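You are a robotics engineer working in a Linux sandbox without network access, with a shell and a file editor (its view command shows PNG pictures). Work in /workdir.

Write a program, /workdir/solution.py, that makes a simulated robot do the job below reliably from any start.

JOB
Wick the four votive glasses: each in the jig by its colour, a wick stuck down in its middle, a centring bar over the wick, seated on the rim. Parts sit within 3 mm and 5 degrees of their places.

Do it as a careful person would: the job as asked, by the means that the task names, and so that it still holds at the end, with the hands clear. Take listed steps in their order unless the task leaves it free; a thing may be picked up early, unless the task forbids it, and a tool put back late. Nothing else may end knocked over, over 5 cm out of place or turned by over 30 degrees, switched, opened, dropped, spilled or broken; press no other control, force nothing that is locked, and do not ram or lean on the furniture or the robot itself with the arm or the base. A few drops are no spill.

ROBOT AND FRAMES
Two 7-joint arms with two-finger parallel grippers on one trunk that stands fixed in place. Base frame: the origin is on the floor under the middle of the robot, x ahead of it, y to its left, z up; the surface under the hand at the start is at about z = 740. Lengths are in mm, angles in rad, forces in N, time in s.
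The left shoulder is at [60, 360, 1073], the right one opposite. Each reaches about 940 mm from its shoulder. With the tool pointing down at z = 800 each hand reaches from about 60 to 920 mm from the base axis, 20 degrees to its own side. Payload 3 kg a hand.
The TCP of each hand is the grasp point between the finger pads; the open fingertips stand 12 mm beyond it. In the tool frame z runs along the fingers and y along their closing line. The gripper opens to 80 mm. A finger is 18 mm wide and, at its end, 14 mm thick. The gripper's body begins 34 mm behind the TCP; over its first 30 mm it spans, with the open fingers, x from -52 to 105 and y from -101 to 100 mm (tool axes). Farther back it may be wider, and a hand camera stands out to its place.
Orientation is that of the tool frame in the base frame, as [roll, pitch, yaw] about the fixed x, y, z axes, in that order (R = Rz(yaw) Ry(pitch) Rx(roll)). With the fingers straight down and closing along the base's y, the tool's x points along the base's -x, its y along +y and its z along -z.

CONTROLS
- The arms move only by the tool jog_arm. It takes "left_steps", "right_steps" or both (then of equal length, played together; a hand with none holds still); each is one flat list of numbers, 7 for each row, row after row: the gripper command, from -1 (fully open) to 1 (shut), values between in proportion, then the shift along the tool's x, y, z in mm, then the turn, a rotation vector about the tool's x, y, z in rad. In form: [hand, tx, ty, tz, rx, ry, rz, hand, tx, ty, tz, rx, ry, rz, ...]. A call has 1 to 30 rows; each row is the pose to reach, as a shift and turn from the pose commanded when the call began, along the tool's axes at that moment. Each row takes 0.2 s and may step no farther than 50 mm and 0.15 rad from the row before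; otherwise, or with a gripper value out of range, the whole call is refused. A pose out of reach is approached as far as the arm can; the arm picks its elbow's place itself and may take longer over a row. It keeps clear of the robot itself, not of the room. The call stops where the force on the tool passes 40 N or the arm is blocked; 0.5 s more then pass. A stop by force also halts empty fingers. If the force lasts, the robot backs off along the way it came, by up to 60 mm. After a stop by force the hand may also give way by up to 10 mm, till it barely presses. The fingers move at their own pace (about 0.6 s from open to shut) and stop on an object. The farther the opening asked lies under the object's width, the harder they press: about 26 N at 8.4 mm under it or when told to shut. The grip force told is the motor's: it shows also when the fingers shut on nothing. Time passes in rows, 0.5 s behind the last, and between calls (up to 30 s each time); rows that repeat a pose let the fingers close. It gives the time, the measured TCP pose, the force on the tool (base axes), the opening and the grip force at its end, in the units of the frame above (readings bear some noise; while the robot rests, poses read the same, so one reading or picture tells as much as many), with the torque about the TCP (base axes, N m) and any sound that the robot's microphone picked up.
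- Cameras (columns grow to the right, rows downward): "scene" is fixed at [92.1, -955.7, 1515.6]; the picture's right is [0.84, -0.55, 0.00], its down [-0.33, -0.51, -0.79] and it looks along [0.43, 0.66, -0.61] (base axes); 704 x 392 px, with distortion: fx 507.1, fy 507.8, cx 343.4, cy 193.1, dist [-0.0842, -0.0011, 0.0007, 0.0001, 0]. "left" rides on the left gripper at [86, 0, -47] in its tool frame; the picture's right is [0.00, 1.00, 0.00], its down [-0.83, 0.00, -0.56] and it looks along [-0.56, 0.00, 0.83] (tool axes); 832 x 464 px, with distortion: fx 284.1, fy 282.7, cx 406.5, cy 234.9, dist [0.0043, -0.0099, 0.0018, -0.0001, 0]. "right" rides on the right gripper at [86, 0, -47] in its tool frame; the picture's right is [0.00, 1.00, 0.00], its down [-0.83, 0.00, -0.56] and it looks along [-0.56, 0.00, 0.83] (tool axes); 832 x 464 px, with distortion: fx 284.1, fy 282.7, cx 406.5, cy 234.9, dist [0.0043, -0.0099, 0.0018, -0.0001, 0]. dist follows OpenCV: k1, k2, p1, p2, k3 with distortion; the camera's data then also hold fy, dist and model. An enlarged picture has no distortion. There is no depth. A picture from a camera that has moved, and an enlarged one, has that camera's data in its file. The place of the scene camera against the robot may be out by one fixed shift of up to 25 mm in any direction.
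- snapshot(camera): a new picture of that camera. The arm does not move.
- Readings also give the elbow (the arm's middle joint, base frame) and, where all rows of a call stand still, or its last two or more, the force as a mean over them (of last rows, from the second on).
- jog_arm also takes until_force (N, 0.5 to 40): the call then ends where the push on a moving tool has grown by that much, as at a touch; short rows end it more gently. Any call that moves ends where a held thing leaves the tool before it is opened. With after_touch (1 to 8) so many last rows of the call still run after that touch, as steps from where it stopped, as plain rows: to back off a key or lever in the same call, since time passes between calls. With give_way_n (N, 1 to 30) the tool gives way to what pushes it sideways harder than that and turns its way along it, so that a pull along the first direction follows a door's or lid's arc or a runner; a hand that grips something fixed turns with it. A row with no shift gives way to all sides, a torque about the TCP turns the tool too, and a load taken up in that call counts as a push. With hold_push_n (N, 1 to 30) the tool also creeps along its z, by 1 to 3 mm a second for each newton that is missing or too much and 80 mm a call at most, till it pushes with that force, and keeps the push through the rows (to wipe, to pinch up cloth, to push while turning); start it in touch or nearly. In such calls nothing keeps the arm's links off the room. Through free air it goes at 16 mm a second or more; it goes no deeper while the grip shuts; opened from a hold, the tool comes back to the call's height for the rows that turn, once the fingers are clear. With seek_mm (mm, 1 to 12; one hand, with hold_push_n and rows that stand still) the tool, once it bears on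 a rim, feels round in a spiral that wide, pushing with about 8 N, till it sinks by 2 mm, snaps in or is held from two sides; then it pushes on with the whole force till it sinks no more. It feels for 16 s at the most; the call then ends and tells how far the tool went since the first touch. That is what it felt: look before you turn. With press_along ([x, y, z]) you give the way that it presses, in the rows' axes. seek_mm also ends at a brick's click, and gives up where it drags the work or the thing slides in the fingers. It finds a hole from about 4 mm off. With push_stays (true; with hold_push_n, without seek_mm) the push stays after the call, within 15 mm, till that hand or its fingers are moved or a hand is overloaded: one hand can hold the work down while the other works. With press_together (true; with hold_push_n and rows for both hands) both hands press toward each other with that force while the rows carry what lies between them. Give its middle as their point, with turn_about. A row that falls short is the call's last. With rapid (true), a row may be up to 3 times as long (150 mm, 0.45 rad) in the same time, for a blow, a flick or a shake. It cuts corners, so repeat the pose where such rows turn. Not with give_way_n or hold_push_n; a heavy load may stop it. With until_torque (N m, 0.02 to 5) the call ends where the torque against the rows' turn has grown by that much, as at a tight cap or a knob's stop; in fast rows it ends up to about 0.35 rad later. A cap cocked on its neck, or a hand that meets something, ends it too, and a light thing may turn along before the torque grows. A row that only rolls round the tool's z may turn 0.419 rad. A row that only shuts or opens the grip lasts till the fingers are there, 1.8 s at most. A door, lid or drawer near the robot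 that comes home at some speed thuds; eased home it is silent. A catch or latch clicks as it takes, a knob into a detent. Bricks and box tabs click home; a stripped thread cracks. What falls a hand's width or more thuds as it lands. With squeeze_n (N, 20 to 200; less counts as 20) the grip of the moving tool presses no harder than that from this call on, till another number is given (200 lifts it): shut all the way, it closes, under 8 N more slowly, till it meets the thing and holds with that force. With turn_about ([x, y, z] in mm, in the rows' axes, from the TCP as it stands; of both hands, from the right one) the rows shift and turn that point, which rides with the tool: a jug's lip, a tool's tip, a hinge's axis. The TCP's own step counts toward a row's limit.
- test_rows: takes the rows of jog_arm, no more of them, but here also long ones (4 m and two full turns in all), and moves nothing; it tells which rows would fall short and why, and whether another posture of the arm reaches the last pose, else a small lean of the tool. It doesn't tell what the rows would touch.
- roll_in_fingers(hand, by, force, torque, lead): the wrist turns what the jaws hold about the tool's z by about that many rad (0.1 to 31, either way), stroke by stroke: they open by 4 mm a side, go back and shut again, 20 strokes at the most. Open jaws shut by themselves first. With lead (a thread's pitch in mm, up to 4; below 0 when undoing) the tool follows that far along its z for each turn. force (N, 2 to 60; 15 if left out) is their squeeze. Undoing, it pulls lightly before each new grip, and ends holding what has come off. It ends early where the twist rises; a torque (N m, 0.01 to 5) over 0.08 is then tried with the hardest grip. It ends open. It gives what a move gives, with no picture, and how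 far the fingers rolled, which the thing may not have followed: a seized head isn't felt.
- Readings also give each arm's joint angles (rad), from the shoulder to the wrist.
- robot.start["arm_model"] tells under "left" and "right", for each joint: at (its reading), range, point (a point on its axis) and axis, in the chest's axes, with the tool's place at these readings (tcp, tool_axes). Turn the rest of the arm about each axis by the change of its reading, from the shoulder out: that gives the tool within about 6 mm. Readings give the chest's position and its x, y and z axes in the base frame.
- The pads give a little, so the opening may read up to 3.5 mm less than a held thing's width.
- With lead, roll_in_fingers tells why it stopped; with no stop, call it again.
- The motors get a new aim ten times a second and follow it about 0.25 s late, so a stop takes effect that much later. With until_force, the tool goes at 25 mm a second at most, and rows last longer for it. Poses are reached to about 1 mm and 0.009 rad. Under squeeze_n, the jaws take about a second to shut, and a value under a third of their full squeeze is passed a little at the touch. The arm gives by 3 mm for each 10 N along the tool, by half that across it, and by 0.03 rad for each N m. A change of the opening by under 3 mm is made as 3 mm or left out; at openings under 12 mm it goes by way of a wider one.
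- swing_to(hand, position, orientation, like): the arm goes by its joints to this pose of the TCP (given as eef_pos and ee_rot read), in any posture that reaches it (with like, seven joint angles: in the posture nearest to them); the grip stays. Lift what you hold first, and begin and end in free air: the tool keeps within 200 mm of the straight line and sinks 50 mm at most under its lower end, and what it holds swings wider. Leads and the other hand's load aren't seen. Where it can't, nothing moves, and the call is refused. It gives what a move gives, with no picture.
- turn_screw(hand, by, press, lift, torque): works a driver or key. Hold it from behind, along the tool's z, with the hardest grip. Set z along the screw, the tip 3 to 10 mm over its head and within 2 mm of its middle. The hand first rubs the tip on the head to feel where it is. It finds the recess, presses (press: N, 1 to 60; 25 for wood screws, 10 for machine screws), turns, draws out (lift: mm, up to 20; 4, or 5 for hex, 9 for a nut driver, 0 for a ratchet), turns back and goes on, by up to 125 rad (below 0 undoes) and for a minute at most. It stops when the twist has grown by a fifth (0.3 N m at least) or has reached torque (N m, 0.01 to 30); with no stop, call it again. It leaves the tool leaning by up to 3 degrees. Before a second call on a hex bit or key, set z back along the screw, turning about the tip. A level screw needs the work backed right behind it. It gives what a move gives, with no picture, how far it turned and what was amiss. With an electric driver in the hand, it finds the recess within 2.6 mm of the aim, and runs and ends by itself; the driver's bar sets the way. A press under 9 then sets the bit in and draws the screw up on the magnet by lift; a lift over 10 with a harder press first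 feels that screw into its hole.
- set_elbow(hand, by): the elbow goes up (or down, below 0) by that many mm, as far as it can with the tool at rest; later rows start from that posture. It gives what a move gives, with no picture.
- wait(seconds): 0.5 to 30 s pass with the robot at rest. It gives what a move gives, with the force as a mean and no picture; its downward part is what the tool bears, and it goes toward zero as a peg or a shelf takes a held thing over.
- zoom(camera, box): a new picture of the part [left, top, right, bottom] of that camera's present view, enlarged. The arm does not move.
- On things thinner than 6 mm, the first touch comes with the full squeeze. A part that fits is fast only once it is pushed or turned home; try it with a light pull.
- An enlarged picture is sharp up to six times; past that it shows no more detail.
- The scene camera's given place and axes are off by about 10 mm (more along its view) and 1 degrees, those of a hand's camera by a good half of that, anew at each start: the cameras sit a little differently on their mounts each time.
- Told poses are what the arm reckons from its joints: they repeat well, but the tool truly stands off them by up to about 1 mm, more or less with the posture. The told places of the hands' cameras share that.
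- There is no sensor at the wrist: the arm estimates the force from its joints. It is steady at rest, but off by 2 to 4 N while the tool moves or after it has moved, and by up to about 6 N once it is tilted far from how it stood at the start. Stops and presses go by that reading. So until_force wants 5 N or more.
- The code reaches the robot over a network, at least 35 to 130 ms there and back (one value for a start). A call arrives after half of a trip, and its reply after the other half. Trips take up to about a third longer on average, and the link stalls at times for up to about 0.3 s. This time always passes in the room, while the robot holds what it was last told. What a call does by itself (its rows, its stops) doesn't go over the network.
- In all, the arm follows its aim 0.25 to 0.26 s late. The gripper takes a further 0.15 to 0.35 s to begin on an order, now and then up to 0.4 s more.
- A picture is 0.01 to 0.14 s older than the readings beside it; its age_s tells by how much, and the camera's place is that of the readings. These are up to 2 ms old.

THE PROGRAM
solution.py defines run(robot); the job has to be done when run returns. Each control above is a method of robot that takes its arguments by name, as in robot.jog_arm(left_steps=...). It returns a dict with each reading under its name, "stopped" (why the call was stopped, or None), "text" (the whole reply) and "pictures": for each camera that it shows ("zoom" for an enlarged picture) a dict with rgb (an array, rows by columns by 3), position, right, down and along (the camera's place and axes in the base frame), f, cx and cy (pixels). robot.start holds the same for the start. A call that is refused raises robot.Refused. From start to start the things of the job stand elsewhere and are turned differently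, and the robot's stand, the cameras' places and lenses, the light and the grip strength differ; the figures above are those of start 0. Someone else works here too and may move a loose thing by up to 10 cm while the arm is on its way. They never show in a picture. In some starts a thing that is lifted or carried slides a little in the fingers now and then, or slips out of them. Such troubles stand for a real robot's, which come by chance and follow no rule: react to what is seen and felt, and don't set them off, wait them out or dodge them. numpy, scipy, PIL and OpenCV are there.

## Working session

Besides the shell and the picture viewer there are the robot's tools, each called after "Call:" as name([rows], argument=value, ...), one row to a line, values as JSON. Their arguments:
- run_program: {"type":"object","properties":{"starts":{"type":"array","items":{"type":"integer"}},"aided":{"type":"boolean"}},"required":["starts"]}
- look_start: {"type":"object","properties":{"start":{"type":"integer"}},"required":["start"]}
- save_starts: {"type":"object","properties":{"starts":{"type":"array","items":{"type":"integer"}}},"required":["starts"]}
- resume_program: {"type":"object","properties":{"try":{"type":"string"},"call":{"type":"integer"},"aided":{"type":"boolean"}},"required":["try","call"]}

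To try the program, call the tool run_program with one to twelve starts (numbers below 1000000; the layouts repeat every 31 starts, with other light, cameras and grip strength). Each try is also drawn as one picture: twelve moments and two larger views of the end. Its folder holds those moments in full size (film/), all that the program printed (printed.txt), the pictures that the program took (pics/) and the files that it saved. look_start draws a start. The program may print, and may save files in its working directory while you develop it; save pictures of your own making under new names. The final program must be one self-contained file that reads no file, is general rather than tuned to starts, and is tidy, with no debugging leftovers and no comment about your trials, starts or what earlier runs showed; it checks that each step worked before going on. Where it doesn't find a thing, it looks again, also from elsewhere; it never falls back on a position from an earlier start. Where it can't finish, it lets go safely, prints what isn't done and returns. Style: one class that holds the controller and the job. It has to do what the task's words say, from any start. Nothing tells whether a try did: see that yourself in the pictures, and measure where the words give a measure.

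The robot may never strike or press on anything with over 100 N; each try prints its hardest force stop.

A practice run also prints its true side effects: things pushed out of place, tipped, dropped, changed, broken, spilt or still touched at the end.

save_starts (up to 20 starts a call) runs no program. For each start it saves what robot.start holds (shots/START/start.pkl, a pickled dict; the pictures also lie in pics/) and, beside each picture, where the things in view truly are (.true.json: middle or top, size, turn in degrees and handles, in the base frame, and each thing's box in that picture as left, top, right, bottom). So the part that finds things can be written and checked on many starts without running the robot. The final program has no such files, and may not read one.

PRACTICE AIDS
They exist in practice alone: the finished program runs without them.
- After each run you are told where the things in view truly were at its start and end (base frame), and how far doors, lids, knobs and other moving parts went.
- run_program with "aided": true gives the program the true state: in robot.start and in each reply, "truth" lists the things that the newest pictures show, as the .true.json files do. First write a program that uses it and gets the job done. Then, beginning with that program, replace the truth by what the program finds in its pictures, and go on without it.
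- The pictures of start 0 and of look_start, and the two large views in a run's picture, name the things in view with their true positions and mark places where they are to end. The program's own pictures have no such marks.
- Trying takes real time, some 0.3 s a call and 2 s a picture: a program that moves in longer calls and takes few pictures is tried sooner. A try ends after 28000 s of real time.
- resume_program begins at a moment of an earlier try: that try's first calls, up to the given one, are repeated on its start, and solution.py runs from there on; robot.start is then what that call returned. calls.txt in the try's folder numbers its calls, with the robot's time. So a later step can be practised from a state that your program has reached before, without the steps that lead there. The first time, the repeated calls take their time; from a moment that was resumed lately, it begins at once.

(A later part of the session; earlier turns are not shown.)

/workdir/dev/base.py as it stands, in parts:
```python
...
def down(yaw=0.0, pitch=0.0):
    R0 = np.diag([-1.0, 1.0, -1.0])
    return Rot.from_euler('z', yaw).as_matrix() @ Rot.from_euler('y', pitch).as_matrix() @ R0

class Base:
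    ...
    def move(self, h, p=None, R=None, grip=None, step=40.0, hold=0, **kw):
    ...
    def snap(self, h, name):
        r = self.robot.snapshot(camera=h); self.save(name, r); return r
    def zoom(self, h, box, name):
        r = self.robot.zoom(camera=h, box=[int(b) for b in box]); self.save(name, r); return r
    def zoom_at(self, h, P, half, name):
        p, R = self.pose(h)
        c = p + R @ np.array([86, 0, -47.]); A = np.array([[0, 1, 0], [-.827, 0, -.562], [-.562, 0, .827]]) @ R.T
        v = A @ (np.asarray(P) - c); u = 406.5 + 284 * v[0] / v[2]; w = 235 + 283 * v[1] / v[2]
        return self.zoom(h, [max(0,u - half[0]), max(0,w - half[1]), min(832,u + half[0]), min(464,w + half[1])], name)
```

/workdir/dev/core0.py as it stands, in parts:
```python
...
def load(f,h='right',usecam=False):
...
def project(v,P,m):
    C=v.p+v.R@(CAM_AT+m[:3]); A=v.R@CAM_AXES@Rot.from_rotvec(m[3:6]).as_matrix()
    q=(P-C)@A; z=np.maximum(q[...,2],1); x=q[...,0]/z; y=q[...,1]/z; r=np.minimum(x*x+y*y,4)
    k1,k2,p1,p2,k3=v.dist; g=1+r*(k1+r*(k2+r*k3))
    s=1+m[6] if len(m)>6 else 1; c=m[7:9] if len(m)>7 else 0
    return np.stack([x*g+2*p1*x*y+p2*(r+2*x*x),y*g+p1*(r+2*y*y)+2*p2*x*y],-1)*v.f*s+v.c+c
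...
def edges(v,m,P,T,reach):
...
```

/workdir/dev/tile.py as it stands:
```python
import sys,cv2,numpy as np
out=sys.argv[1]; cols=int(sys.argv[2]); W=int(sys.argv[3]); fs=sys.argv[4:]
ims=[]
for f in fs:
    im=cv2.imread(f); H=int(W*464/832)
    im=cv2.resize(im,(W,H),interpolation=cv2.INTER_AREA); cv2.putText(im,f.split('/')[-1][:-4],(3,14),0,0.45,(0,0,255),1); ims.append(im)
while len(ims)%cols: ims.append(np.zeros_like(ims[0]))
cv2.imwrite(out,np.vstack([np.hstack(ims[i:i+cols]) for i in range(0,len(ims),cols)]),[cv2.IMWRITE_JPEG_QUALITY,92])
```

View /workdir/dev/t.jpg

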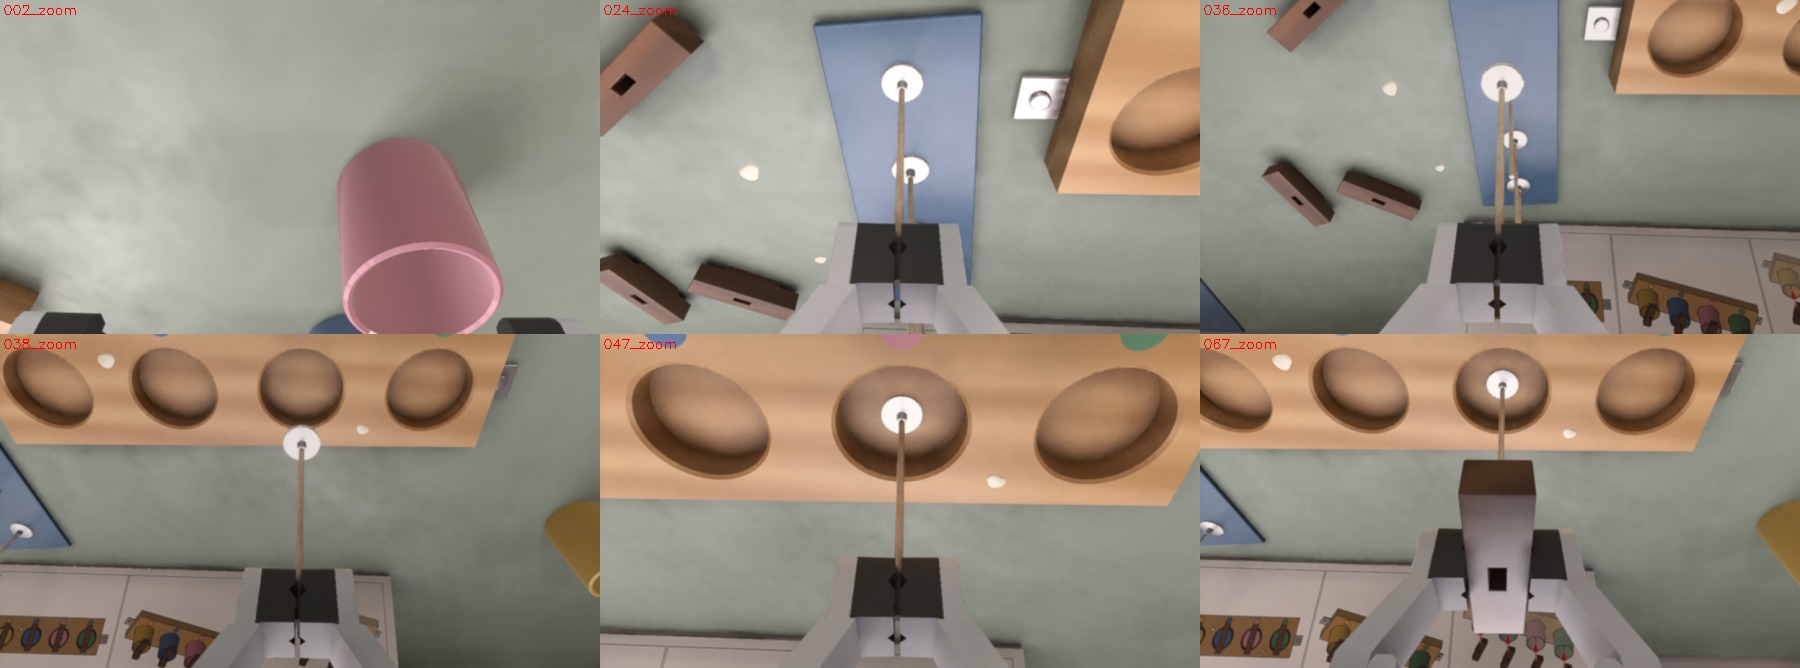

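```bash
cd /workdir; cat dev/base.py > solution.py; cat >> solution.py <<'E'
def run(robot):
    b = Base(robot); h='right'; px,py=621,-210.9
    def X(r): return [l[:80] for l in r['text'].split('\n') if not l.startswith(('left_','right_','chest','time','right joints','stopped in'))]
    def J(dz,n=1,hold=1,**kw):
        rows=[[b.grip[h],0,0,dz*k/n,0,0,0] for k in range(1,n+1)]; rows+=[rows[-1]]*hold
        r=b.last=robot.jog_arm(right_steps=sum(rows,[]),**kw); print('J',dz,kw,r['right_eef_pos'],r['right_contact_force'],r['right_gripper_width'],X(r))
    def TR():
        print('   ',[(t['name'][-5:],t['centre'],t['tilt']) for t in robot.snapshot(camera='right')['truth'] if abs(t['centre'][1]-py)<30])
    R=down(0.6)
    b.move(h,[381,-34,870],R,hold=1); r=b.snap(h,'g0')
    gx,gy,_=[t for t in r['truth'] if 'pink' in t['name']][0]['centre']
    b.move(h,[gx,gy,860],R,hold=1)
    b.move(h,[gx,gy,798],R,hold=1); b.move(h,grip=1,hold=1)
    b.zoom(h,[166,130,646,464],'g1')
    b.move(h,[gx,gy,840],R)
    b.move(h,[px,py,840],R,hold=1); b.zoom(h,[166,130,646,464],'g2')
    b.move(h,[px,py,824],R,hold=1)
    J(24,8,until_force=7)
    b.move(h,grip=-0.7,hold=1); print(X(b.last))
    b.move(h,[px,py,880],R,hold=1); b.zoom_at(h,[px,py,790],[150,100],'g3'); TR()
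    R=down(0); wx,wy=611+3,-497
    b.move(h,[wx,wy,880],R,grip=0,hold=1)
    b.move(h,[wx,wy,832],R,hold=1)
    b.move(h,grip=1,hold=1); b.zoom(h,[266,160,546,420],'w1')
    b.move(h,[wx,wy,920],R,hold=1); b.zoom(h,[266,160,546,420],'w2')
    b.move(h,[px+1.5,py,915],R,hold=1); b.zoom(h,[266,130,546,420],'w3')
    b.move(h,[px+1.5,py,880],R,hold=1); b.zoom(h,[266,130,546,420],'w3b')
    b.move(h,[px+1.5,py,852],R,hold=1)
    J(20,20,until_force=5); b.zoom(h,[266,160,546,420],'w4'); TR()
    for f in (4,8,12,16,20):
        J(-9,3,hold=3); TR()
        J(14,14,until_force=5)
        J(0,hold=8,hold_push_n=f); TR()
    b.move(h,grip=0.3,hold=1)
    b.move(h,[px,py,900],R,hold=1); b.zoom_at(h,[px,py,800],[150,100],'w6')
    b.move(h,[px+70,py,900],R,hold=1); b.zoom_at(h,[px,py,800],[150,100],'w7')
    y=np.radians(163-180)
    b.move(h,[513,-551,900],down(y),grip=0)
    b.move(h,[513,-551,756],down(y),hold=1)
    b.move(h,grip=1,hold=1)
    b.move(h,[513,-551,875],down(y))
    b.move(h,[px,py,875],R,hold=1); b.zoom(h,[216,150,596,464],'b1')
    J(60,15,until_force=7); TR(); b.zoom(h,[216,150,596,464],'b2')
    J(0,hold=8,hold_push_n=15); TR()
    J(-10,3,hold=3); TR()
    J(14,7,until_force=6)
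    b.move(h,grip=0.1,hold=1)
    b.move(h,[px,py,900],R,hold=1); b.zoom_at(h,[px,py,800],[150,100],'b3')
    b.move(h,[px,py+60,870],down(-1.57),grip=-1,hold=1); b.zoom_at(h,[px,py,810],[120,80],'b4'); TR()
    print('.\n'*800)
E
```

```text
(no output)
```

Call:
run_program(starts=[0], aided=true)

```text
start 0: the program ran to its end; ended at 93 s after 79 calls; force stops 0; side effects: none; picture: runs/007_start0/film.png
truly, at the start (base frame, mm): green votive glass middle [735.0, 197.0, 771.0], turned 124.0 degrees; votive wick middle [611.0, -497.0, 790.0], turned -85.0 degrees; centring bar middle [513.0, -551.0, 748.0], turned 163.0 degrees; pink votive glass middle [381.0, -34.0, 771.0], turned 179.0 degrees; votive wick middle [665.0, -492.0, 790.0], turned -85.0 degrees; centring bar middle [606.0, -615.0, 748.0], turned 128.0 degrees; blue votive glass middle [500.0, 80.0, 771.0], turned 16.0 degrees; votive wick middle [719.0, -488.0, 790.0], turned -85.0 degrees; centring bar middle [782.0, -607.0, 748.0], turned -122.0 degrees; yellow votive glass middle [757.0, 45.0, 771.0], turned 43.0 degrees; votive wick middle [772.0, -483.0, 790.0], turned -85.0 degrees; centring bar middle [782.0, -680.0, 748.0], turned -159.0 degrees
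truly, at the end (base frame, mm): green votive glass middle [735.0, 197.0, 771.0], turned 124.0 degrees; votive wick middle [618.0, -211.0, 800.0], turned -80.0 degrees; centring bar middle [619.0, -210.0, 814.0], turned -179.0 degrees; pink votive glass middle [620.0, -210.0, 779.0], turned -179.0 degrees; votive wick middle [665.0, -492.0, 790.0], turned -85.0 degrees; centring bar middle [606.0, -615.0, 748.0], turned 128.0 degrees; blue votive glass middle [500.0, 80.0, 771.0], turned 16.0 degrees; votive wick middle [719.0, -488.0, 790.0], turned -85.0 degrees; centring bar middle [782.0, -607.0, 748.0], turned -122.0 degrees; yellow votive glass middle [757.0, 45.0, 771.0], turned 43.0 degrees; votive wick middle [772.0, -483.0, 790.0], turned -85.0 degrees; centring bar middle [782.0, -680.0, 748.0], turned -159.0 degrees; leaflet middle [927.0, -328.0, 873.0], turned -92.0 degrees; release board middle [691.0, -490.0, 742.0], turned -85.0 degrees
[(' wick', [617.0, -211.0, 800.0], 0), ('g bar', [619.0, -211.0, 815.0], 0), ('glass', [620.0, -211.0, 779.0], 0)]
J 0 {'hold_push_n': 15} [619.0, -210.6, 822.2] [-2.6, -2.3, 14.2] 17.7 []
    [(' wick', [618.0, -211.0, 800.0], 0), ('g bar', [619.0, -211.0, 814.0], 0), ('glass', [621.0, -211.0, 779.0], 0)]
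J -10 {} [618.3, -210.4, 825.5] [-0.2, -0.3, -0.1] 17.7 []
    [(' wick', [618.0, -211.0, 800.0], 0), ('g bar', [619.0, -211.0, 818.0], 0), ('glass', [620.0, -210.0, 779.0], 0)]
J 14 {'until_force': 6} [618.7, -210.3, 822.4] [0.0, -0.3, 1.8] 17.7 []
right t 88.4 to [ 618.7 -210.3  822.4] err [0. 0. 0.] [0. 0. 0.] F [0.4, -0.3, 1.7] w 35.9 0.2 None
right t 92.8 to [ 621.  -150.9  870. ] err [ 0.8 -0.2 -0.6] [-0.003   0.0066 -0.0076] F [-1.2, -1.8, 1.8] w 79.8 0.0 None
    [(' wick', [618.0, -211.0, 800.0], 0), ('g bar', [619.0, -210.0, 814.0], 0), ('glass', [620.0, -210.0, 779.0], 0)]
.
.
.
.
.
.
.
.
.
.
.
.
.
.
.
.
.
.
.
.
.
.
.
.
.
.
.
.
.
.
.
.
.
.
.
.
.
.
.
.
.
.
.
.
.
.
.
.
.
.
.
.
.
.
.
.
.
.
.
.
.
.
.
.
.
.
.
.
.
.
.
.
.
.
.
.
.
.
.
.
.
.
.
.
.
.
.
.
.
.
.
.
.
.
.
.
.
.
.
.
.
.
.
.
.
.
.
.
.
.
.
.
.
.
.
.
.
.
.
.
.
.
.
.
.
.
.
.
.
.
.
.
.
.
.
.
.
.
.
.
.
.
.
.
.
.
.
.
.
.
.
.
.
.
.
.
.
.
.
.
.
.
.
.
.
.
.
.
.
.
.
.
.
.
.
.
.
.
.
.
.
.
.
.
.
.
.
.
.
.
.
.
.
.
.
.
.
.
.
.
.
.
.
.
.
.
.
.
.
.
.
.
.
.
.
.
.
.
.
.
.
.
.
.
.
.
.
.
.
.
.
.
.
.
.
.
.
.
.
.
.
.
.
.
.
.
.
.
.
.
.
.
.
.
.
.
.
.
.
.
.
.
.
.
.
.
.
.
.
.
.
.
.
.
.
.
.
.
.
.
.
.
.
.
.
.
.
.
.
.
.
.
.
.
.
.
.
.
.
.
.
.
.
.
.
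.
.
.
.
.
.
.
.
.
.
.
.
.
.
.
.
.
.
.
.
.
.
.
.
.
.
.
.
.
.
.
.
.
.
.
.
.
.
.
.
.
.
.
.
.
.
.
.
.
.
.
.
.
.
.
.
.
.
.
.
.
.
.
.
.
.
.
.
.
.
.
.
.
.
.
.
.
.
.
.
.
.
.
.
.
.
.
.
.
.
.
.
.
.
.
.
.
.
.
.
.
.
.
.
.
.
.
.
.
.
.
.
.
.
.
.
.
.
.
.
.
.
.
.
.
.
.
.
.
.
.
.
.
.
.
.
.
.
.
.
.
.
.
.
.
.
.
.
.
.
.
.
.
.
.
.
.
.
.
.
.
.
.
.
.
.
.
.
.
.
.
.
.
.
.
.
.
.
.
.
.
.
.
.
.
.
.
.
.
.
.
.
.
.
.
.
.
.
.
.
.
.
.
.
.
.
.
.
.
.
.
.
.
.
.
.
.
.
.
.
.
.
.
.
.
.
.
.
.
.
.
.
.
.
.
.
.
.
.
.
.
.
.
.
.
.
.
.
.
.
.
.
.
.
.
.
.
.
.
.
.
.
.
.
.
.
.
.
.
.
.
.
.
.
.
.
.
.
.
.
.
.
.
.
.
.
.
.
.
.
.
.
.
.
.
.
.
.
.
.
.
.
.
.
.
.
.
.
.
.
.
.
.
.
.
.
.
.
.
.
.
.
.
.
.
.
.
.
.
.
.
.
.
.
.
.
.
.
.
.
.
.
.
.
.
.
.
.
.
.
.
.
.
.
.
.
.
.
.
.
.
.
.
.
.
.
.
.
.
.
.
.
.
.
.
.
.
.
.
.
.
.
.
.
.
.
.
.
.
.
.
.
.
.
.
.
.
.
.
.
.
.
.
.
.
.
.
.
.
.
.
.
.
.
.
.
.
.
.
.
.
.
.
.
.
.
.
.
.
.
.
.
.
.
.
.
.
.
.
.
.
.
.
.
.
.
.
.
.
.
.
.
.
.
.
.
.
.
.
.
.
.
.
.
.
.
.
.
.
.
.
.
.
.
.
.
.
.
.
.
.
.
.
.
.
.
.
.
.
.
.
.
.
.
.
```

```bash
cd /workdir; grep -v '^\.$' runs/007_start0/printed.txt | cut -c1-130 | sed "s/'//g; s/\.0//g" | grep -v '^right t' | head -30; python3 dev/tile.py dev/t.jpg 3 600 $(ls runs/007_start0/pics/*zoom.png | awk 'NR!=4&&NR!=13')
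```

```text
J 24 {until_force: 7} [621.7, -209.3, 814.7] [0.9, 0.6, -0.4] 52.8 []
[]
    [(glass, [620, -211, 779], 0)]
J 20 {until_force: 5} [622.9, -211.7, 842.4] [-0.4, 0.1, 1] 1.6 []
    [( wick, [620, -212, 800], 0), (glass, [620, -211, 779], 0)]
J -9 {} [623.2, -211.3, 851.3] [-0.1, 0, -0.6] 1.6 []
    [( wick, [620, -211, 809], 0), (glass, [620, -211, 779], 0)]
J 14 {until_force: 5} [623.1, -211.2, 842.3] [-0.7, 1.1, 1.7] 1.6 []
J 0 {hold_push_n: 4} [623.5, -211.1, 841.8] [0, 0.5, 4.6] 1.6 []
    [( wick, [620, -211, 800], 1), (glass, [620, -211, 779], 0)]
J -9 {} [622.7, -211.1, 849.2] [0.2, 0.1, -1.5] 1.6 []
    [( wick, [619, -212, 807], 1), (glass, [620, -211, 779], 0)]
J 14 {until_force: 5} [622.9, -211.2, 842.3] [-1, -0.1, 2] 1.6 []
J 0 {hold_push_n: 8} [623.7, -211, 841.7] [-0.8, -0.6, 6.7] 1.6 []
    [( wick, [620, -211, 800], 1), (glass, [621, -211, 779], 0)]
J -9 {} [622.8, -211.2, 847.4] [-0.4, -0.9, -1.4] 1.6 []
    [( wick, [619, -211, 805], 1), (glass, [620, -211, 779], 0)]
J 14 {until_force: 5} [623, -211.2, 842.2] [-0.4, 0.1, 1.4] 1.6 []
J 0 {hold_push_n: 12} [624, -210.6, 841.8] [-3, -2.3, 12.3] 1.6 []
    [( wick, [620, -211, 799], 1), (glass, [620, -211, 779], 0)]
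J -9 {} [622.7, -211, 845.2] [0.1, -0.2, 0] 1.6 []
    [( wick, [619, -211, 803], 1), (glass, [620, -211, 779], 0)]
J 14 {until_force: 5} [623, -210.8, 842.5] [-0.7, -0.1, 0.8] 1.6 []
J 0 {hold_push_n: 16} [624.8, -210.5, 841.5] [-3.4, -1, 18.1] 1.6 []
    [( wick, [620, -211, 799], 2), (glass, [621, -211, 779], 0)]
J -9 {} [622.9, -211.1, 842.2] [0.1, 0.3, 2.3] 1.6 []
    [( wick, [619, -211, 800], 2), (glass, [620, -211, 779], 0)]
J 14 {until_force: 5} [623, -211.1, 842.2] [-0.3, -0.1, 2.1] 1.6 []
J 0 {hold_push_n: 20} [624.3, -210.6, 841.6] [-3.8, -1, 19.3] 1.6 []
    [( wick, [620, -211, 799], 3), (glass, [620, -211, 779], 0)]
```

View /workdir/dev/t.jpg

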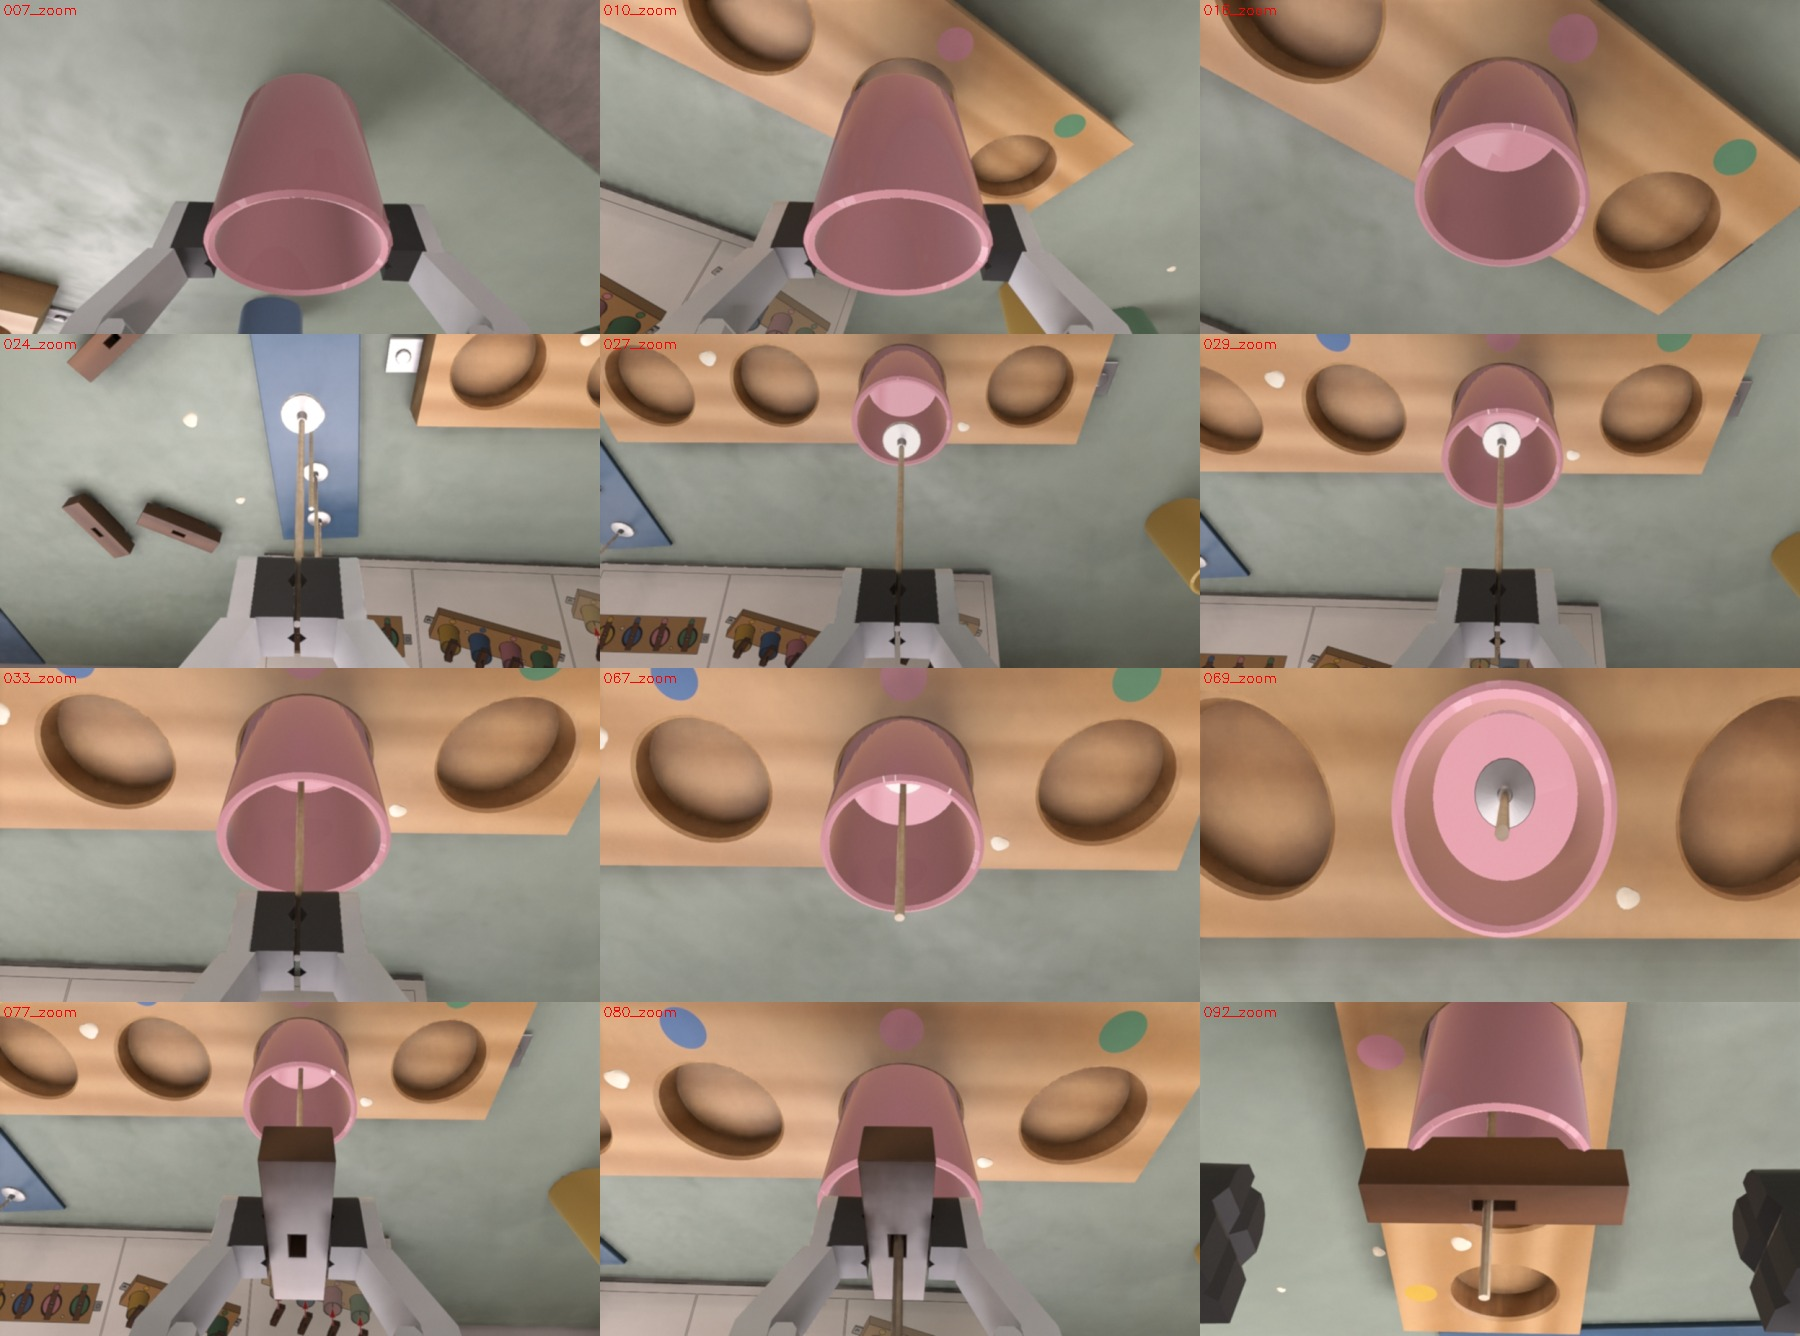

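```bash
cd /workdir; sed -i 's/if kw or grip is not None or self.last\[.stopped.\]: print/if self.last["stopped"]: print/' dev/base.py; sed -n 12,17p runs/007_start0/calls.txt; cat dev/base.py > solution.py; cat >> solution.py <<'E'
def run(robot):
    b = Base(robot); h='right'; px,py=620.5,-210.9; b.grip[h]=0
    def X(r): return [l[:80] for l in r['text'].split('\n') if not l.startswith(('left_','right_','chest','time','right joints','stopped in'))] or ''
    def J(dz,n=1,hold=1,dx=0,quiet=False,**kw):
        rows=[[b.grip[h],dx*k/n,0,dz*k/n,0,0,0] for k in range(1,n+1)]; rows+=[rows[-1]]*hold
        r=b.last=robot.jog_arm(right_steps=sum(rows,[]),**kw)
        if not quiet or X(r): print('J',dz,r['right_eef_pos'][2],r['right_contact_force'],X(r),end='')
    def TR(y=py):
        print(' ',[(t['name'][-5:],*map(int,t['centre']),t['tilt']) for t in robot.snapshot(camera='right')['truth'] if abs(t['centre'][1]-y)<30 and t['centre'][0]<650])
    R=down(0); wx,wy=611,-497
    b.move(h,[wx,wy,880],R,grip=0,hold=1)
    b.move(h,[wx,wy,832],R,hold=1)
    b.move(h,grip=1,hold=1)
    b.move(h,[wx,wy,920],R,hold=1)
    b.move(h,[px,py,915],R,hold=1)
    b.move(h,[px,py,852],R,hold=1)
    for f,n in ((8,28),(15,20),(20,20),(26,20)):
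        J(20,20,until_force=5,quiet=True)
        J(0,hold=n,hold_push_n=f); TR()
        J(-8-f*0.55,8,hold=3); TR()
    J(20,20,until_force=5,quiet=True)
    J(0,hold=10,hold_push_n=12,quiet=True)
    b.move(h,grip=0.3,hold=1)
    b.move(h,[px,py,900],R,hold=1); robot.wait(seconds=10)
    b.move(h,[px-20,py,900],R,grip=1,hold=1)
    b.move(h,[px-20,py,848],R,grip=1,hold=1); TR()
    J(0,16,dx=-17); TR()
    J(0,4,dx=17); TR()
    b.move(h,[px-20,py,900],R,hold=1)
    wx,wy=665,-492
    b.move(h,[wx-20,wy,900],R,hold=1)
    b.move(h,[wx-20,wy,838],R,hold=1)
    J(0,16,dx=-17); print([(t['centre'],t['tilt']) for t in robot.snapshot(camera='right')['truth'] if 'wick' in t['name']])
    J(0,4,dx=17)
E
```

```text
12 14.4 s jog_arm
13 15.6 s jog_arm
14 15.7 s zoom
15 15.8 s snapshot
16 18.3 s jog_arm
17 19.5 s jog_arm
```

Call:
resume_program(try="007_start0", call=13, aided=true)

```text
start 0: the program ran to its end; ended at 107 s after 44 calls; force stops 0; side effects: none; picture: runs/008_start0/film.png
truly, at the start (base frame, mm): green votive glass middle [735.0, 197.0, 771.0], turned 124.0 degrees; votive wick middle [611.0, -497.0, 790.0], turned -85.0 degrees; centring bar middle [513.0, -551.0, 748.0], turned 163.0 degrees; pink votive glass middle [381.0, -34.0, 771.0], turned 179.0 degrees; votive wick middle [665.0, -492.0, 790.0], turned -85.0 degrees; centring bar middle [606.0, -615.0, 748.0], turned 128.0 degrees; blue votive glass middle [500.0, 80.0, 771.0], turned 16.0 degrees; votive wick middle [719.0, -488.0, 790.0], turned -85.0 degrees; centring bar middle [782.0, -607.0, 748.0], turned -122.0 degrees; yellow votive glass middle [757.0, 45.0, 771.0], turned 43.0 degrees; votive wick middle [772.0, -483.0, 790.0], turned -85.0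 degrees; centring bar middle [782.0, -680.0, 748.0], turned -159.0 degrees
truly, at the end (base frame, mm): green votive glass middle [735.0, 197.0, 771.0], turned 124.0 degrees; votive wick middle [620.0, -212.0, 800.0], turned -72.0 degrees; centring bar middle [513.0, -551.0, 748.0], turned 163.0 degrees; pink votive glass middle [619.0, -211.0, 779.0], turned -178.0 degrees; votive wick middle [665.0, -492.0, 790.0], turned -85.0 degrees; centring bar middle [606.0, -615.0, 748.0], turned 128.0 degrees; blue votive glass middle [500.0, 80.0, 771.0], turned 16.0 degrees; votive wick middle [719.0, -488.0, 790.0], turned -85.0 degrees; centring bar middle [782.0, -607.0, 748.0], turned -122.0 degrees; yellow votive glass middle [757.0, 45.0, 771.0], turned 43.0 degrees; votive wick middle [772.0, -483.0, 790.0], turned -85.0 degrees; centring bar middle [782.0, -680.0, 748.0], turned -159.0 degrees; release board middle [691.0, -490.0, 742.0], turned -85.0 degrees; leaflet middle [927.0, -328.0, 873.0], turned -92.0 degrees
J 0 841.2 [0.2, -0.3, 7.9]   [(' wick', 622, -211, 800, 1), ('glass', 620, -211, 779, 0)]
J -12.4 849.8 [-1.3, -0.1, -1.4]   [(' wick', 621, -212, 808, 1), ('glass', 620, -211, 779, 0)]
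J 0 841.1 [-2.2, -1.6, 14.9]   [(' wick', 622, -212, 799, 1), ('glass', 620, -211, 779, 0)]
J -16.25 850.2 [-0.5, 0.1, -2.1]   [(' wick', 620, -212, 809, 1), ('glass', 619, -211, 779, 0)]
J 0 841.1 [-2.5, -1.4, 19.8]   [(' wick', 622, -211, 799, 2), ('glass', 619, -211, 779, 0)]
J -19.0 849.5 [-0.4, -1.1, -2.0]   [(' wick', 620, -212, 808, 2), ('glass', 619, -211, 779, 0)]
J 0 840.5 [-3.3, -0.9, 27.2]   [(' wick', 622, -211, 799, 3), ('glass', 620, -211, 779, 0)]
J -22.3 849.1 [-0.8, 0.2, -1.4]   [(' wick', 620, -212, 808, 2), ('glass', 619, -211, 779, 0)]
  [(' wick', 620, -212, 800, 0), ('glass', 619, -211, 779, 0)]
J 0 848.5 [-1.2, 0.4, 0.3]   [(' wick', 624, -212, 801, 5), ('glass', 619, -211, 779, 0)]
J 0 848.6 [1.5, 0.2, -0.5]   [(' wick', 620, -212, 800, 0), ('glass', 619, -211, 779, 0)]
J 0 837.6 [-1.5, 0.1, 1.9] [([620.0, -212.0, 800.0], 0), ([669.0, -492.0, 791.0], 5), ([719.0, -488.0, 790.0], 0), ([772.0, -483.0, 790.0], 0)]
J 0 838.0 [1.0, -1.8, 0.2]
```

```bash
cd /workdir; python3 - <<'E'
s=open('solution.py').read()
i=s.index("    for f,n in")
s=s[:i]+'''    J(20,20,until_force=5,quiet=True)
    J(0,hold=15,hold_push_n=10,quiet=True)
    J(0,grip=0) if 0 else None
    b.move(h,grip=-1,hold=1); print(X(b.last))
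    b.move(h,[px,py,900],R,hold=1); robot.wait(seconds=20)
    R=down(0.8)
    b.move(h,[px,py,900],R,hold=1)
    b.move(h,[px,py,813],R,hold=1)
    b.move(h,grip=1,hold=1); TR()
    b.move(h,[px,py,900],R,hold=1)
    b.move(h,[500,py,960],R,hold=1); TR()
    for a in (0.4,0.8,1.2,1.6):
        b.move(h,[500,py,960],Rot.from_euler('x',a).as_matrix()@R,hold=1); TR()
    b.zoom(h,[166,130,646,464],'g1')
'''
open('solution.py','w').write(s)
E
```

```text
(no output)
```

Call:
resume_program(try="007_start0", call=13, aided=true)

```text
start 0: the program ran to its end; ended at 71 s after 27 calls; force stops 0; side effects: vo pink is still touched; picture: runs/009_start0/film.png
truly, at the start (base frame, mm): green votive glass middle [735.0, 197.0, 771.0], turned 124.0 degrees; votive wick middle [611.0, -497.0, 790.0], turned -85.0 degrees; centring bar middle [513.0, -551.0, 748.0], turned 163.0 degrees; pink votive glass middle [381.0, -34.0, 771.0], turned 179.0 degrees; votive wick middle [665.0, -492.0, 790.0], turned -85.0 degrees; centring bar middle [606.0, -615.0, 748.0], turned 128.0 degrees; blue votive glass middle [500.0, 80.0, 771.0], turned 16.0 degrees; votive wick middle [719.0, -488.0, 790.0], turned -85.0 degrees; centring bar middle [782.0, -607.0, 748.0], turned -122.0 degrees; yellow votive glass middle [757.0, 45.0, 771.0], turned 43.0 degrees; votive wick middle [772.0, -483.0, 790.0], turned -85.0 degrees; centring bar middle [782.0, -680.0, 748.0], turned -159.0 degrees
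truly, at the end (base frame, mm): green votive glass middle [735.0, 197.0, 771.0], turned 124.0 degrees; votive wick middle [501.0, -198.0, 939.0], turned 34.0 degrees; centring bar middle [513.0, -551.0, 748.0], turned 163.0 degrees; pink votive glass middle [499.0, -176.0, 961.0], turned -180.0 degrees; votive wick middle [665.0, -492.0, 790.0], turned -85.0 degrees; centring bar middle [606.0, -615.0, 748.0], turned 128.0 degrees; blue votive glass middle [500.0, 80.0, 771.0], turned 16.0 degrees; votive wick middle [719.0, -488.0, 790.0], turned -85.0 degrees; centring bar middle [782.0, -607.0, 748.0], turned -122.0 degrees; yellow votive glass middle [757.0, 45.0, 771.0], turned 43.0 degrees; votive wick middle [772.0, -483.0, 790.0], turned -85.0 degrees; centring bar middle [782.0, -680.0, 748.0], turned -159.0 degrees; release board middle [691.0, -490.0, 742.0], turned -85.0 degrees

  [(' wick', 622, -212, 800, 0), ('glass', 621, -211, 779, 0)]
  [(' wick', 501, -212, 946, 0), ('glass', 500, -211, 925, 0)]
  [(' wick', 502, -209, 945, 23), ('glass', 500, -198, 927, 23)]
  [(' wick', 502, -216, 937, 55), ('glass', 500, -186, 936, 46)]
  [(' wick', 502, -207, 936, 78)]
  [(' wick', 501, -198, 939, 101)]
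```

Call:
save_starts(starts=[101,102,103,104,105,106,107,108,109,110,111,112,113,114,115,116,117,118,119,120])

```text
shots/101: start.pkl, pics/000_scene.true.json, pics/000_right.true.json, pics/000_left.true.json
shots/102: start.pkl, pics/000_scene.true.json, pics/000_right.true.json, pics/000_left.true.json
shots/103: start.pkl, pics/000_scene.true.json, pics/000_right.true.json, pics/000_left.true.json
shots/104: start.pkl, pics/000_scene.true.json, pics/000_right.true.json, pics/000_left.true.json
shots/105: start.pkl, pics/000_scene.true.json, pics/000_right.true.json, pics/000_left.true.json
shots/106: start.pkl, pics/000_scene.true.json, pics/000_right.true.json, pics/000_left.true.json
shots/107: start.pkl, pics/000_scene.true.json, pics/000_right.true.json, pics/000_left.true.json
shots/108: start.pkl, pics/000_scene.true.json, pics/000_right.true.json, pics/000_left.true.json
shots/109: start.pkl, pics/000_scene.true.json, pics/000_right.true.json, pics/000_left.true.json
shots/110: start.pkl, pics/000_scene.true.json, pics/000_right.true.json, pics/000_left.true.json
shots/111: start.pkl, pics/000_scene.true.json, pics/000_right.true.json, pics/000_left.true.json
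shots/112: start.pkl, pics/000_scene.true.json, pics/000_right.true.json, pics/000_left.true.json
shots/113: start.pkl, pics/000_scene.true.json, pics/000_right.true.json, pics/000_left.true.json
shots/114: start.pkl, pics/000_scene.true.json, pics/000_right.true.json, pics/000_left.true.json
shots/115: start.pkl, pics/000_scene.true.json, pics/000_right.true.json, pics/000_left.true.json
shots/116: start.pkl, pics/000_scene.true.json, pics/000_right.true.json, pics/000_left.true.json
shots/117: start.pkl, pics/000_scene.true.json, pics/000_right.true.json, pics/000_left.true.json
shots/118: start.pkl, pics/000_scene.true.json, pics/000_right.true.json, pics/000_left.true.json
shots/119: start.pkl, pics/000_scene.true.json, pics/000_right.true.json, pics/000_left.true.json
shots/120: start.pkl, pics/000_scene.true.json, pics/000_right.true.json, pics/000_left.true.json
```

```bash
cd /workdir; cat > dev/col.py <<'E'
from core0 import *
import json,glob
from collections import defaultdict
D=defaultdict(list)
for f in sorted(glob.glob('shots/*/start.pkl')):
    for h in ['left','right']:
        v=load(f,h); T=json.load(open(f.replace('start.pkl',f'pics/000_{h}.true.json')))['things']
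        L=np.log(v.img+8); C=np.dstack([L[...,0]-L[...,1],L[...,2]-L[...,1],L[...,1]])
        P=np.stack(np.meshgrid(np.arange(450,800,10),np.arange(-600,200,10),[740]),-1).reshape(-1,3); uv=project(v,P,np.zeros(6)).astype(int)
        uv=uv[(uv[:,0]>0)&(uv[:,0]<832)&(uv[:,1]>0)&(uv[:,1]<310)]
        tab=np.median(C[uv[:,1],uv[:,0]],0); D['table'].append(tab)
        for t in T:
            if 'box' not in t or 'wick' in t['name']: continue
            l,tp,r,b=t['box']
            if l<0 or tp<0 or r>831 or b>(310 if t['name']!='leaflet' else 999) or r-l<8 or tp>400: continue
            w,hh=(r-l)//3,(b-tp)//3
            D[t['name']].append(np.median(C[tp+hh:b-hh,l+w:r-w].reshape(-1,3),0)-tab)
for k,x in D.items():
    x=np.array(x); print(f'{k:22s}',len(x),*[np.nanpercentile(x[:,i],[0,5,50,95,100]) for i in range(3)])
E
python3 dev/col.py; python3 -c "
import cv2
a=cv2.imread('runs/004_start0/pics/022_zoom.png')[170:420,290:470]; b=cv2.imread('runs/004_start0/pics/035_zoom.png')[170:420,295:495]
import numpy as np
cv2.imwrite('dev/t.jpg',cv2.resize(np.hstack([a,b]),None,fx=3,fy=3,interpolation=cv2.INTER_CUBIC))
import sys; sys.path.insert(0,'dev')
from core0 import *
for n,o in (('side2',290),('front2',295-180)):
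    v=load(f'runs/004_start0/{n}.pkl','left')
    print((project(v,np.array([[480,-160,1030],[380,-160,1030],[480,-160,1130.]]),np.zeros(6))-[o,170])*3)
"
```

```text
table                  102 [-0.17 -0.13 -0.08 -0.01  0.03] [-0.12 -0.11 -0.05  0.01  0.04] [4.6  4.77 5.06 5.27 5.42]
green votive glass     60 [-0.28 -0.24 -0.22 -0.17 -0.13] [-0.25 -0.2  -0.15 -0.11 -0.05] [-0.75 -0.63 -0.34  0.05  0.42]
blue votive glass      76 [-0.18 -0.16 -0.13 -0.08 -0.06] [0.11 0.16 0.29 0.32 0.34] [-0.85 -0.72 -0.25  0.3   0.46]
yellow votive glass    57 [0.1  0.21 0.24 0.27 0.32] [-0.64 -0.56 -0.51 -0.47 -0.18] [-0.63 -0.5  -0.25  0.11  0.38]
centring bar           159 [0.16 0.22 0.33 0.4  0.42] [-0.24 -0.21 -0.12  0.02  0.06] [-1.23 -0.95 -0.58 -0.37 -0.18]
pink votive glass      68 [0.05 0.15 0.36 0.39 0.42] [0.04 0.06 0.11 0.14 0.18] [-0.91 -0.73 -0.23  0.37  0.43]
leaflet                40 [0.05 0.08 0.11 0.13 0.13] [-0.04 -0.03  0.01  0.06  0.11] [-0.45 -0.35 -0.01  0.15  0.18]
release board          32 [-0.26 -0.25 -0.17 -0.05 -0.04] [0.19 0.2  0.29 0.33 0.34] [-0.41 -0.35 -0.14 -0.01  0.03]Traceback (most recent call last):
  File "<string>", line 9, in <module>
    v=load(f'runs/004_start0/{n}.pkl','left')
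  File "/workdir/dev/core0.py", line 11, in load
    p=np.array(l[h+'_eef_pos']),R=Rot.from_euler('xyz',l[h+'_ee_rot']).as_matrix(),truth=d.get('truth'))
               ~^^^^^^^^^^^^^^
KeyError: 'left_eef_pos'
```

View /workdir/dev/t.jpg

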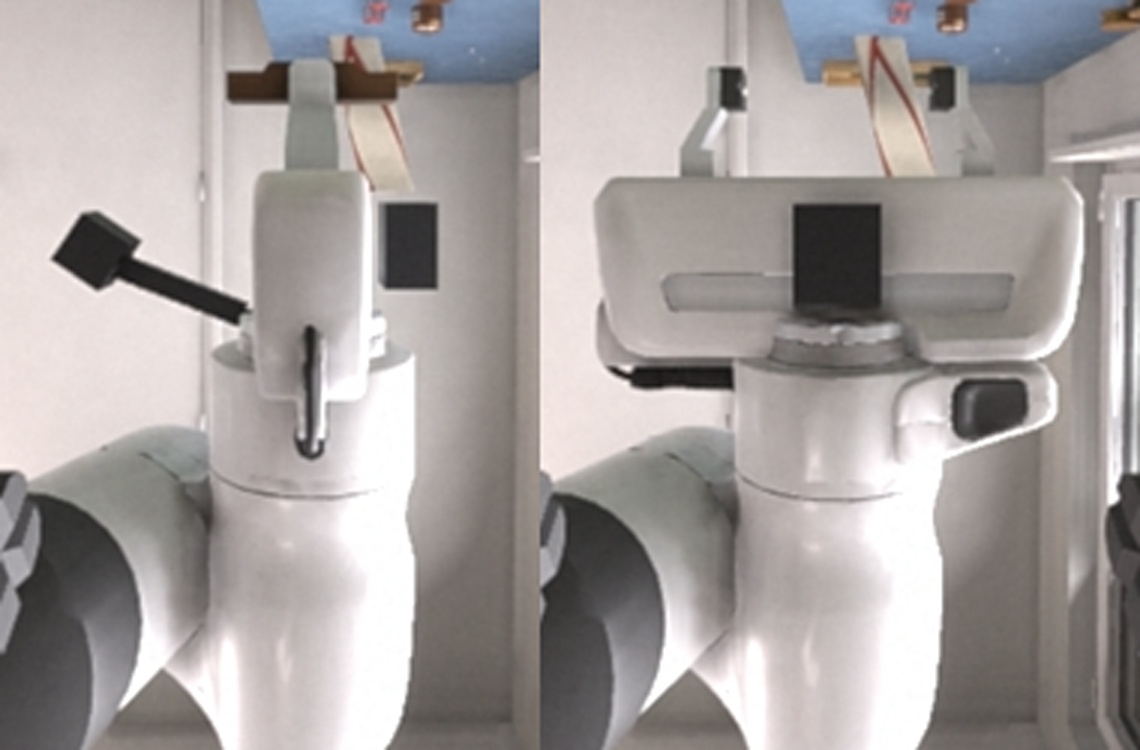

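```bash
cd /workdir; cat > dev/lf.py <<'E'
from core0 import *
d=pickle.load(open('runs/003_start0/leaf1.pkl','rb')); d['last']={'right_eef_pos':[0,0,0],'right_ee_rot':[0,0,0]}; pickle.dump(d,open('/tmp/a.pkl','wb'))
v=load('/tmp/a.pkl',usecam=3); v.p=v.p+[0.1,1.6,-0.1]
m=np.r_[-0.3,1.87,-0.1,np.radians([0.12,-0.73,-0.37])]
H,W=v.rgb.shape[:2]
px=lambda x,y:np.array([W-1-x/1.6,H-1-y/1.6])
obs=np.array([px(473,423),px(1070,433),px(496,22)])
def pt(x,s,t):
    c,si=np.cos(x[2]),np.sin(x[2]); a=t*np.sin(x[3])
    return np.array([x[0]+c*a-si*s,x[1]+si*a+c*s,742+t*np.cos(x[3])])
f=lambda x:(project(v,np.array([pt(x,210,0),pt(x,-210,0),pt(x,210,x[4])]),m)-obs).ravel()
r=least_squares(f,[830,-328,0,.5,297]); x=r.x; print(x[:2],np.degrees(x[2:4]),x[4],r.fun,pt(x,0,x[4]))
for q in [(485,413),(675,417),(864,421),(1057,423),(496,232),(679,235),(506,61),(682,63)]:
    print(least_squares(lambda y:project(v,pt(x,*y),m)-px(*q),[0,0]).x,end='')
print()
m0=m
for n,z,c in (('g3',810,(620.3,-210.7)),('w7',810,(620.3,-210.7)),('w7',755,(618.3,-210.7))):
    v=load(f'runs/007_start0/{n}.pkl',usecam=3); v.p=v.p+[0.1,1.6,-0.1]
    for r0 in ((24,27) if z>800 else (10,)):
        y=np.r_[c,r0]; a=np.linspace(0,6.28,80)
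        mod=lambda y:np.c_[y[0]+y[2]*np.cos(a),y[1]+y[2]*np.sin(a),0*a+z]
        for reach in (6,4,3):
            e,nn,ok,_=edges(v,m,mod(y),np.c_[-np.sin(a),np.cos(a),0*a],reach)
            y=least_squares(lambda y:((project(v,mod(y),m)-e)*nn).sum(1)[ok],y,loss='cauchy').x
        print(n,z,y)
E
python3 dev/lf.py
```

```text
[ 833.58 -327.16] [-1.52 29.22] 302.4633789550112 [-1.76 -1.05  1.78 -1.83  0.   -0.  ] [ 981.18 -331.07 1005.97]
[203.83   8.34][67.79  8.04][-66.7    7.73][-203.24    8.87][202.22 139.83][ 67.29 139.76][200.91 271.48][ 67.38 271.73]
g3 810 [ 620.82 -210.19   24.  ]
g3 810 [ 620.84 -210.17   27.13]
w7 810 [ 620.32 -210.39   23.99]
w7 810 [ 620.33 -210.38   27.09]
w7 755 [ 617.45 -210.46    9.87]
```

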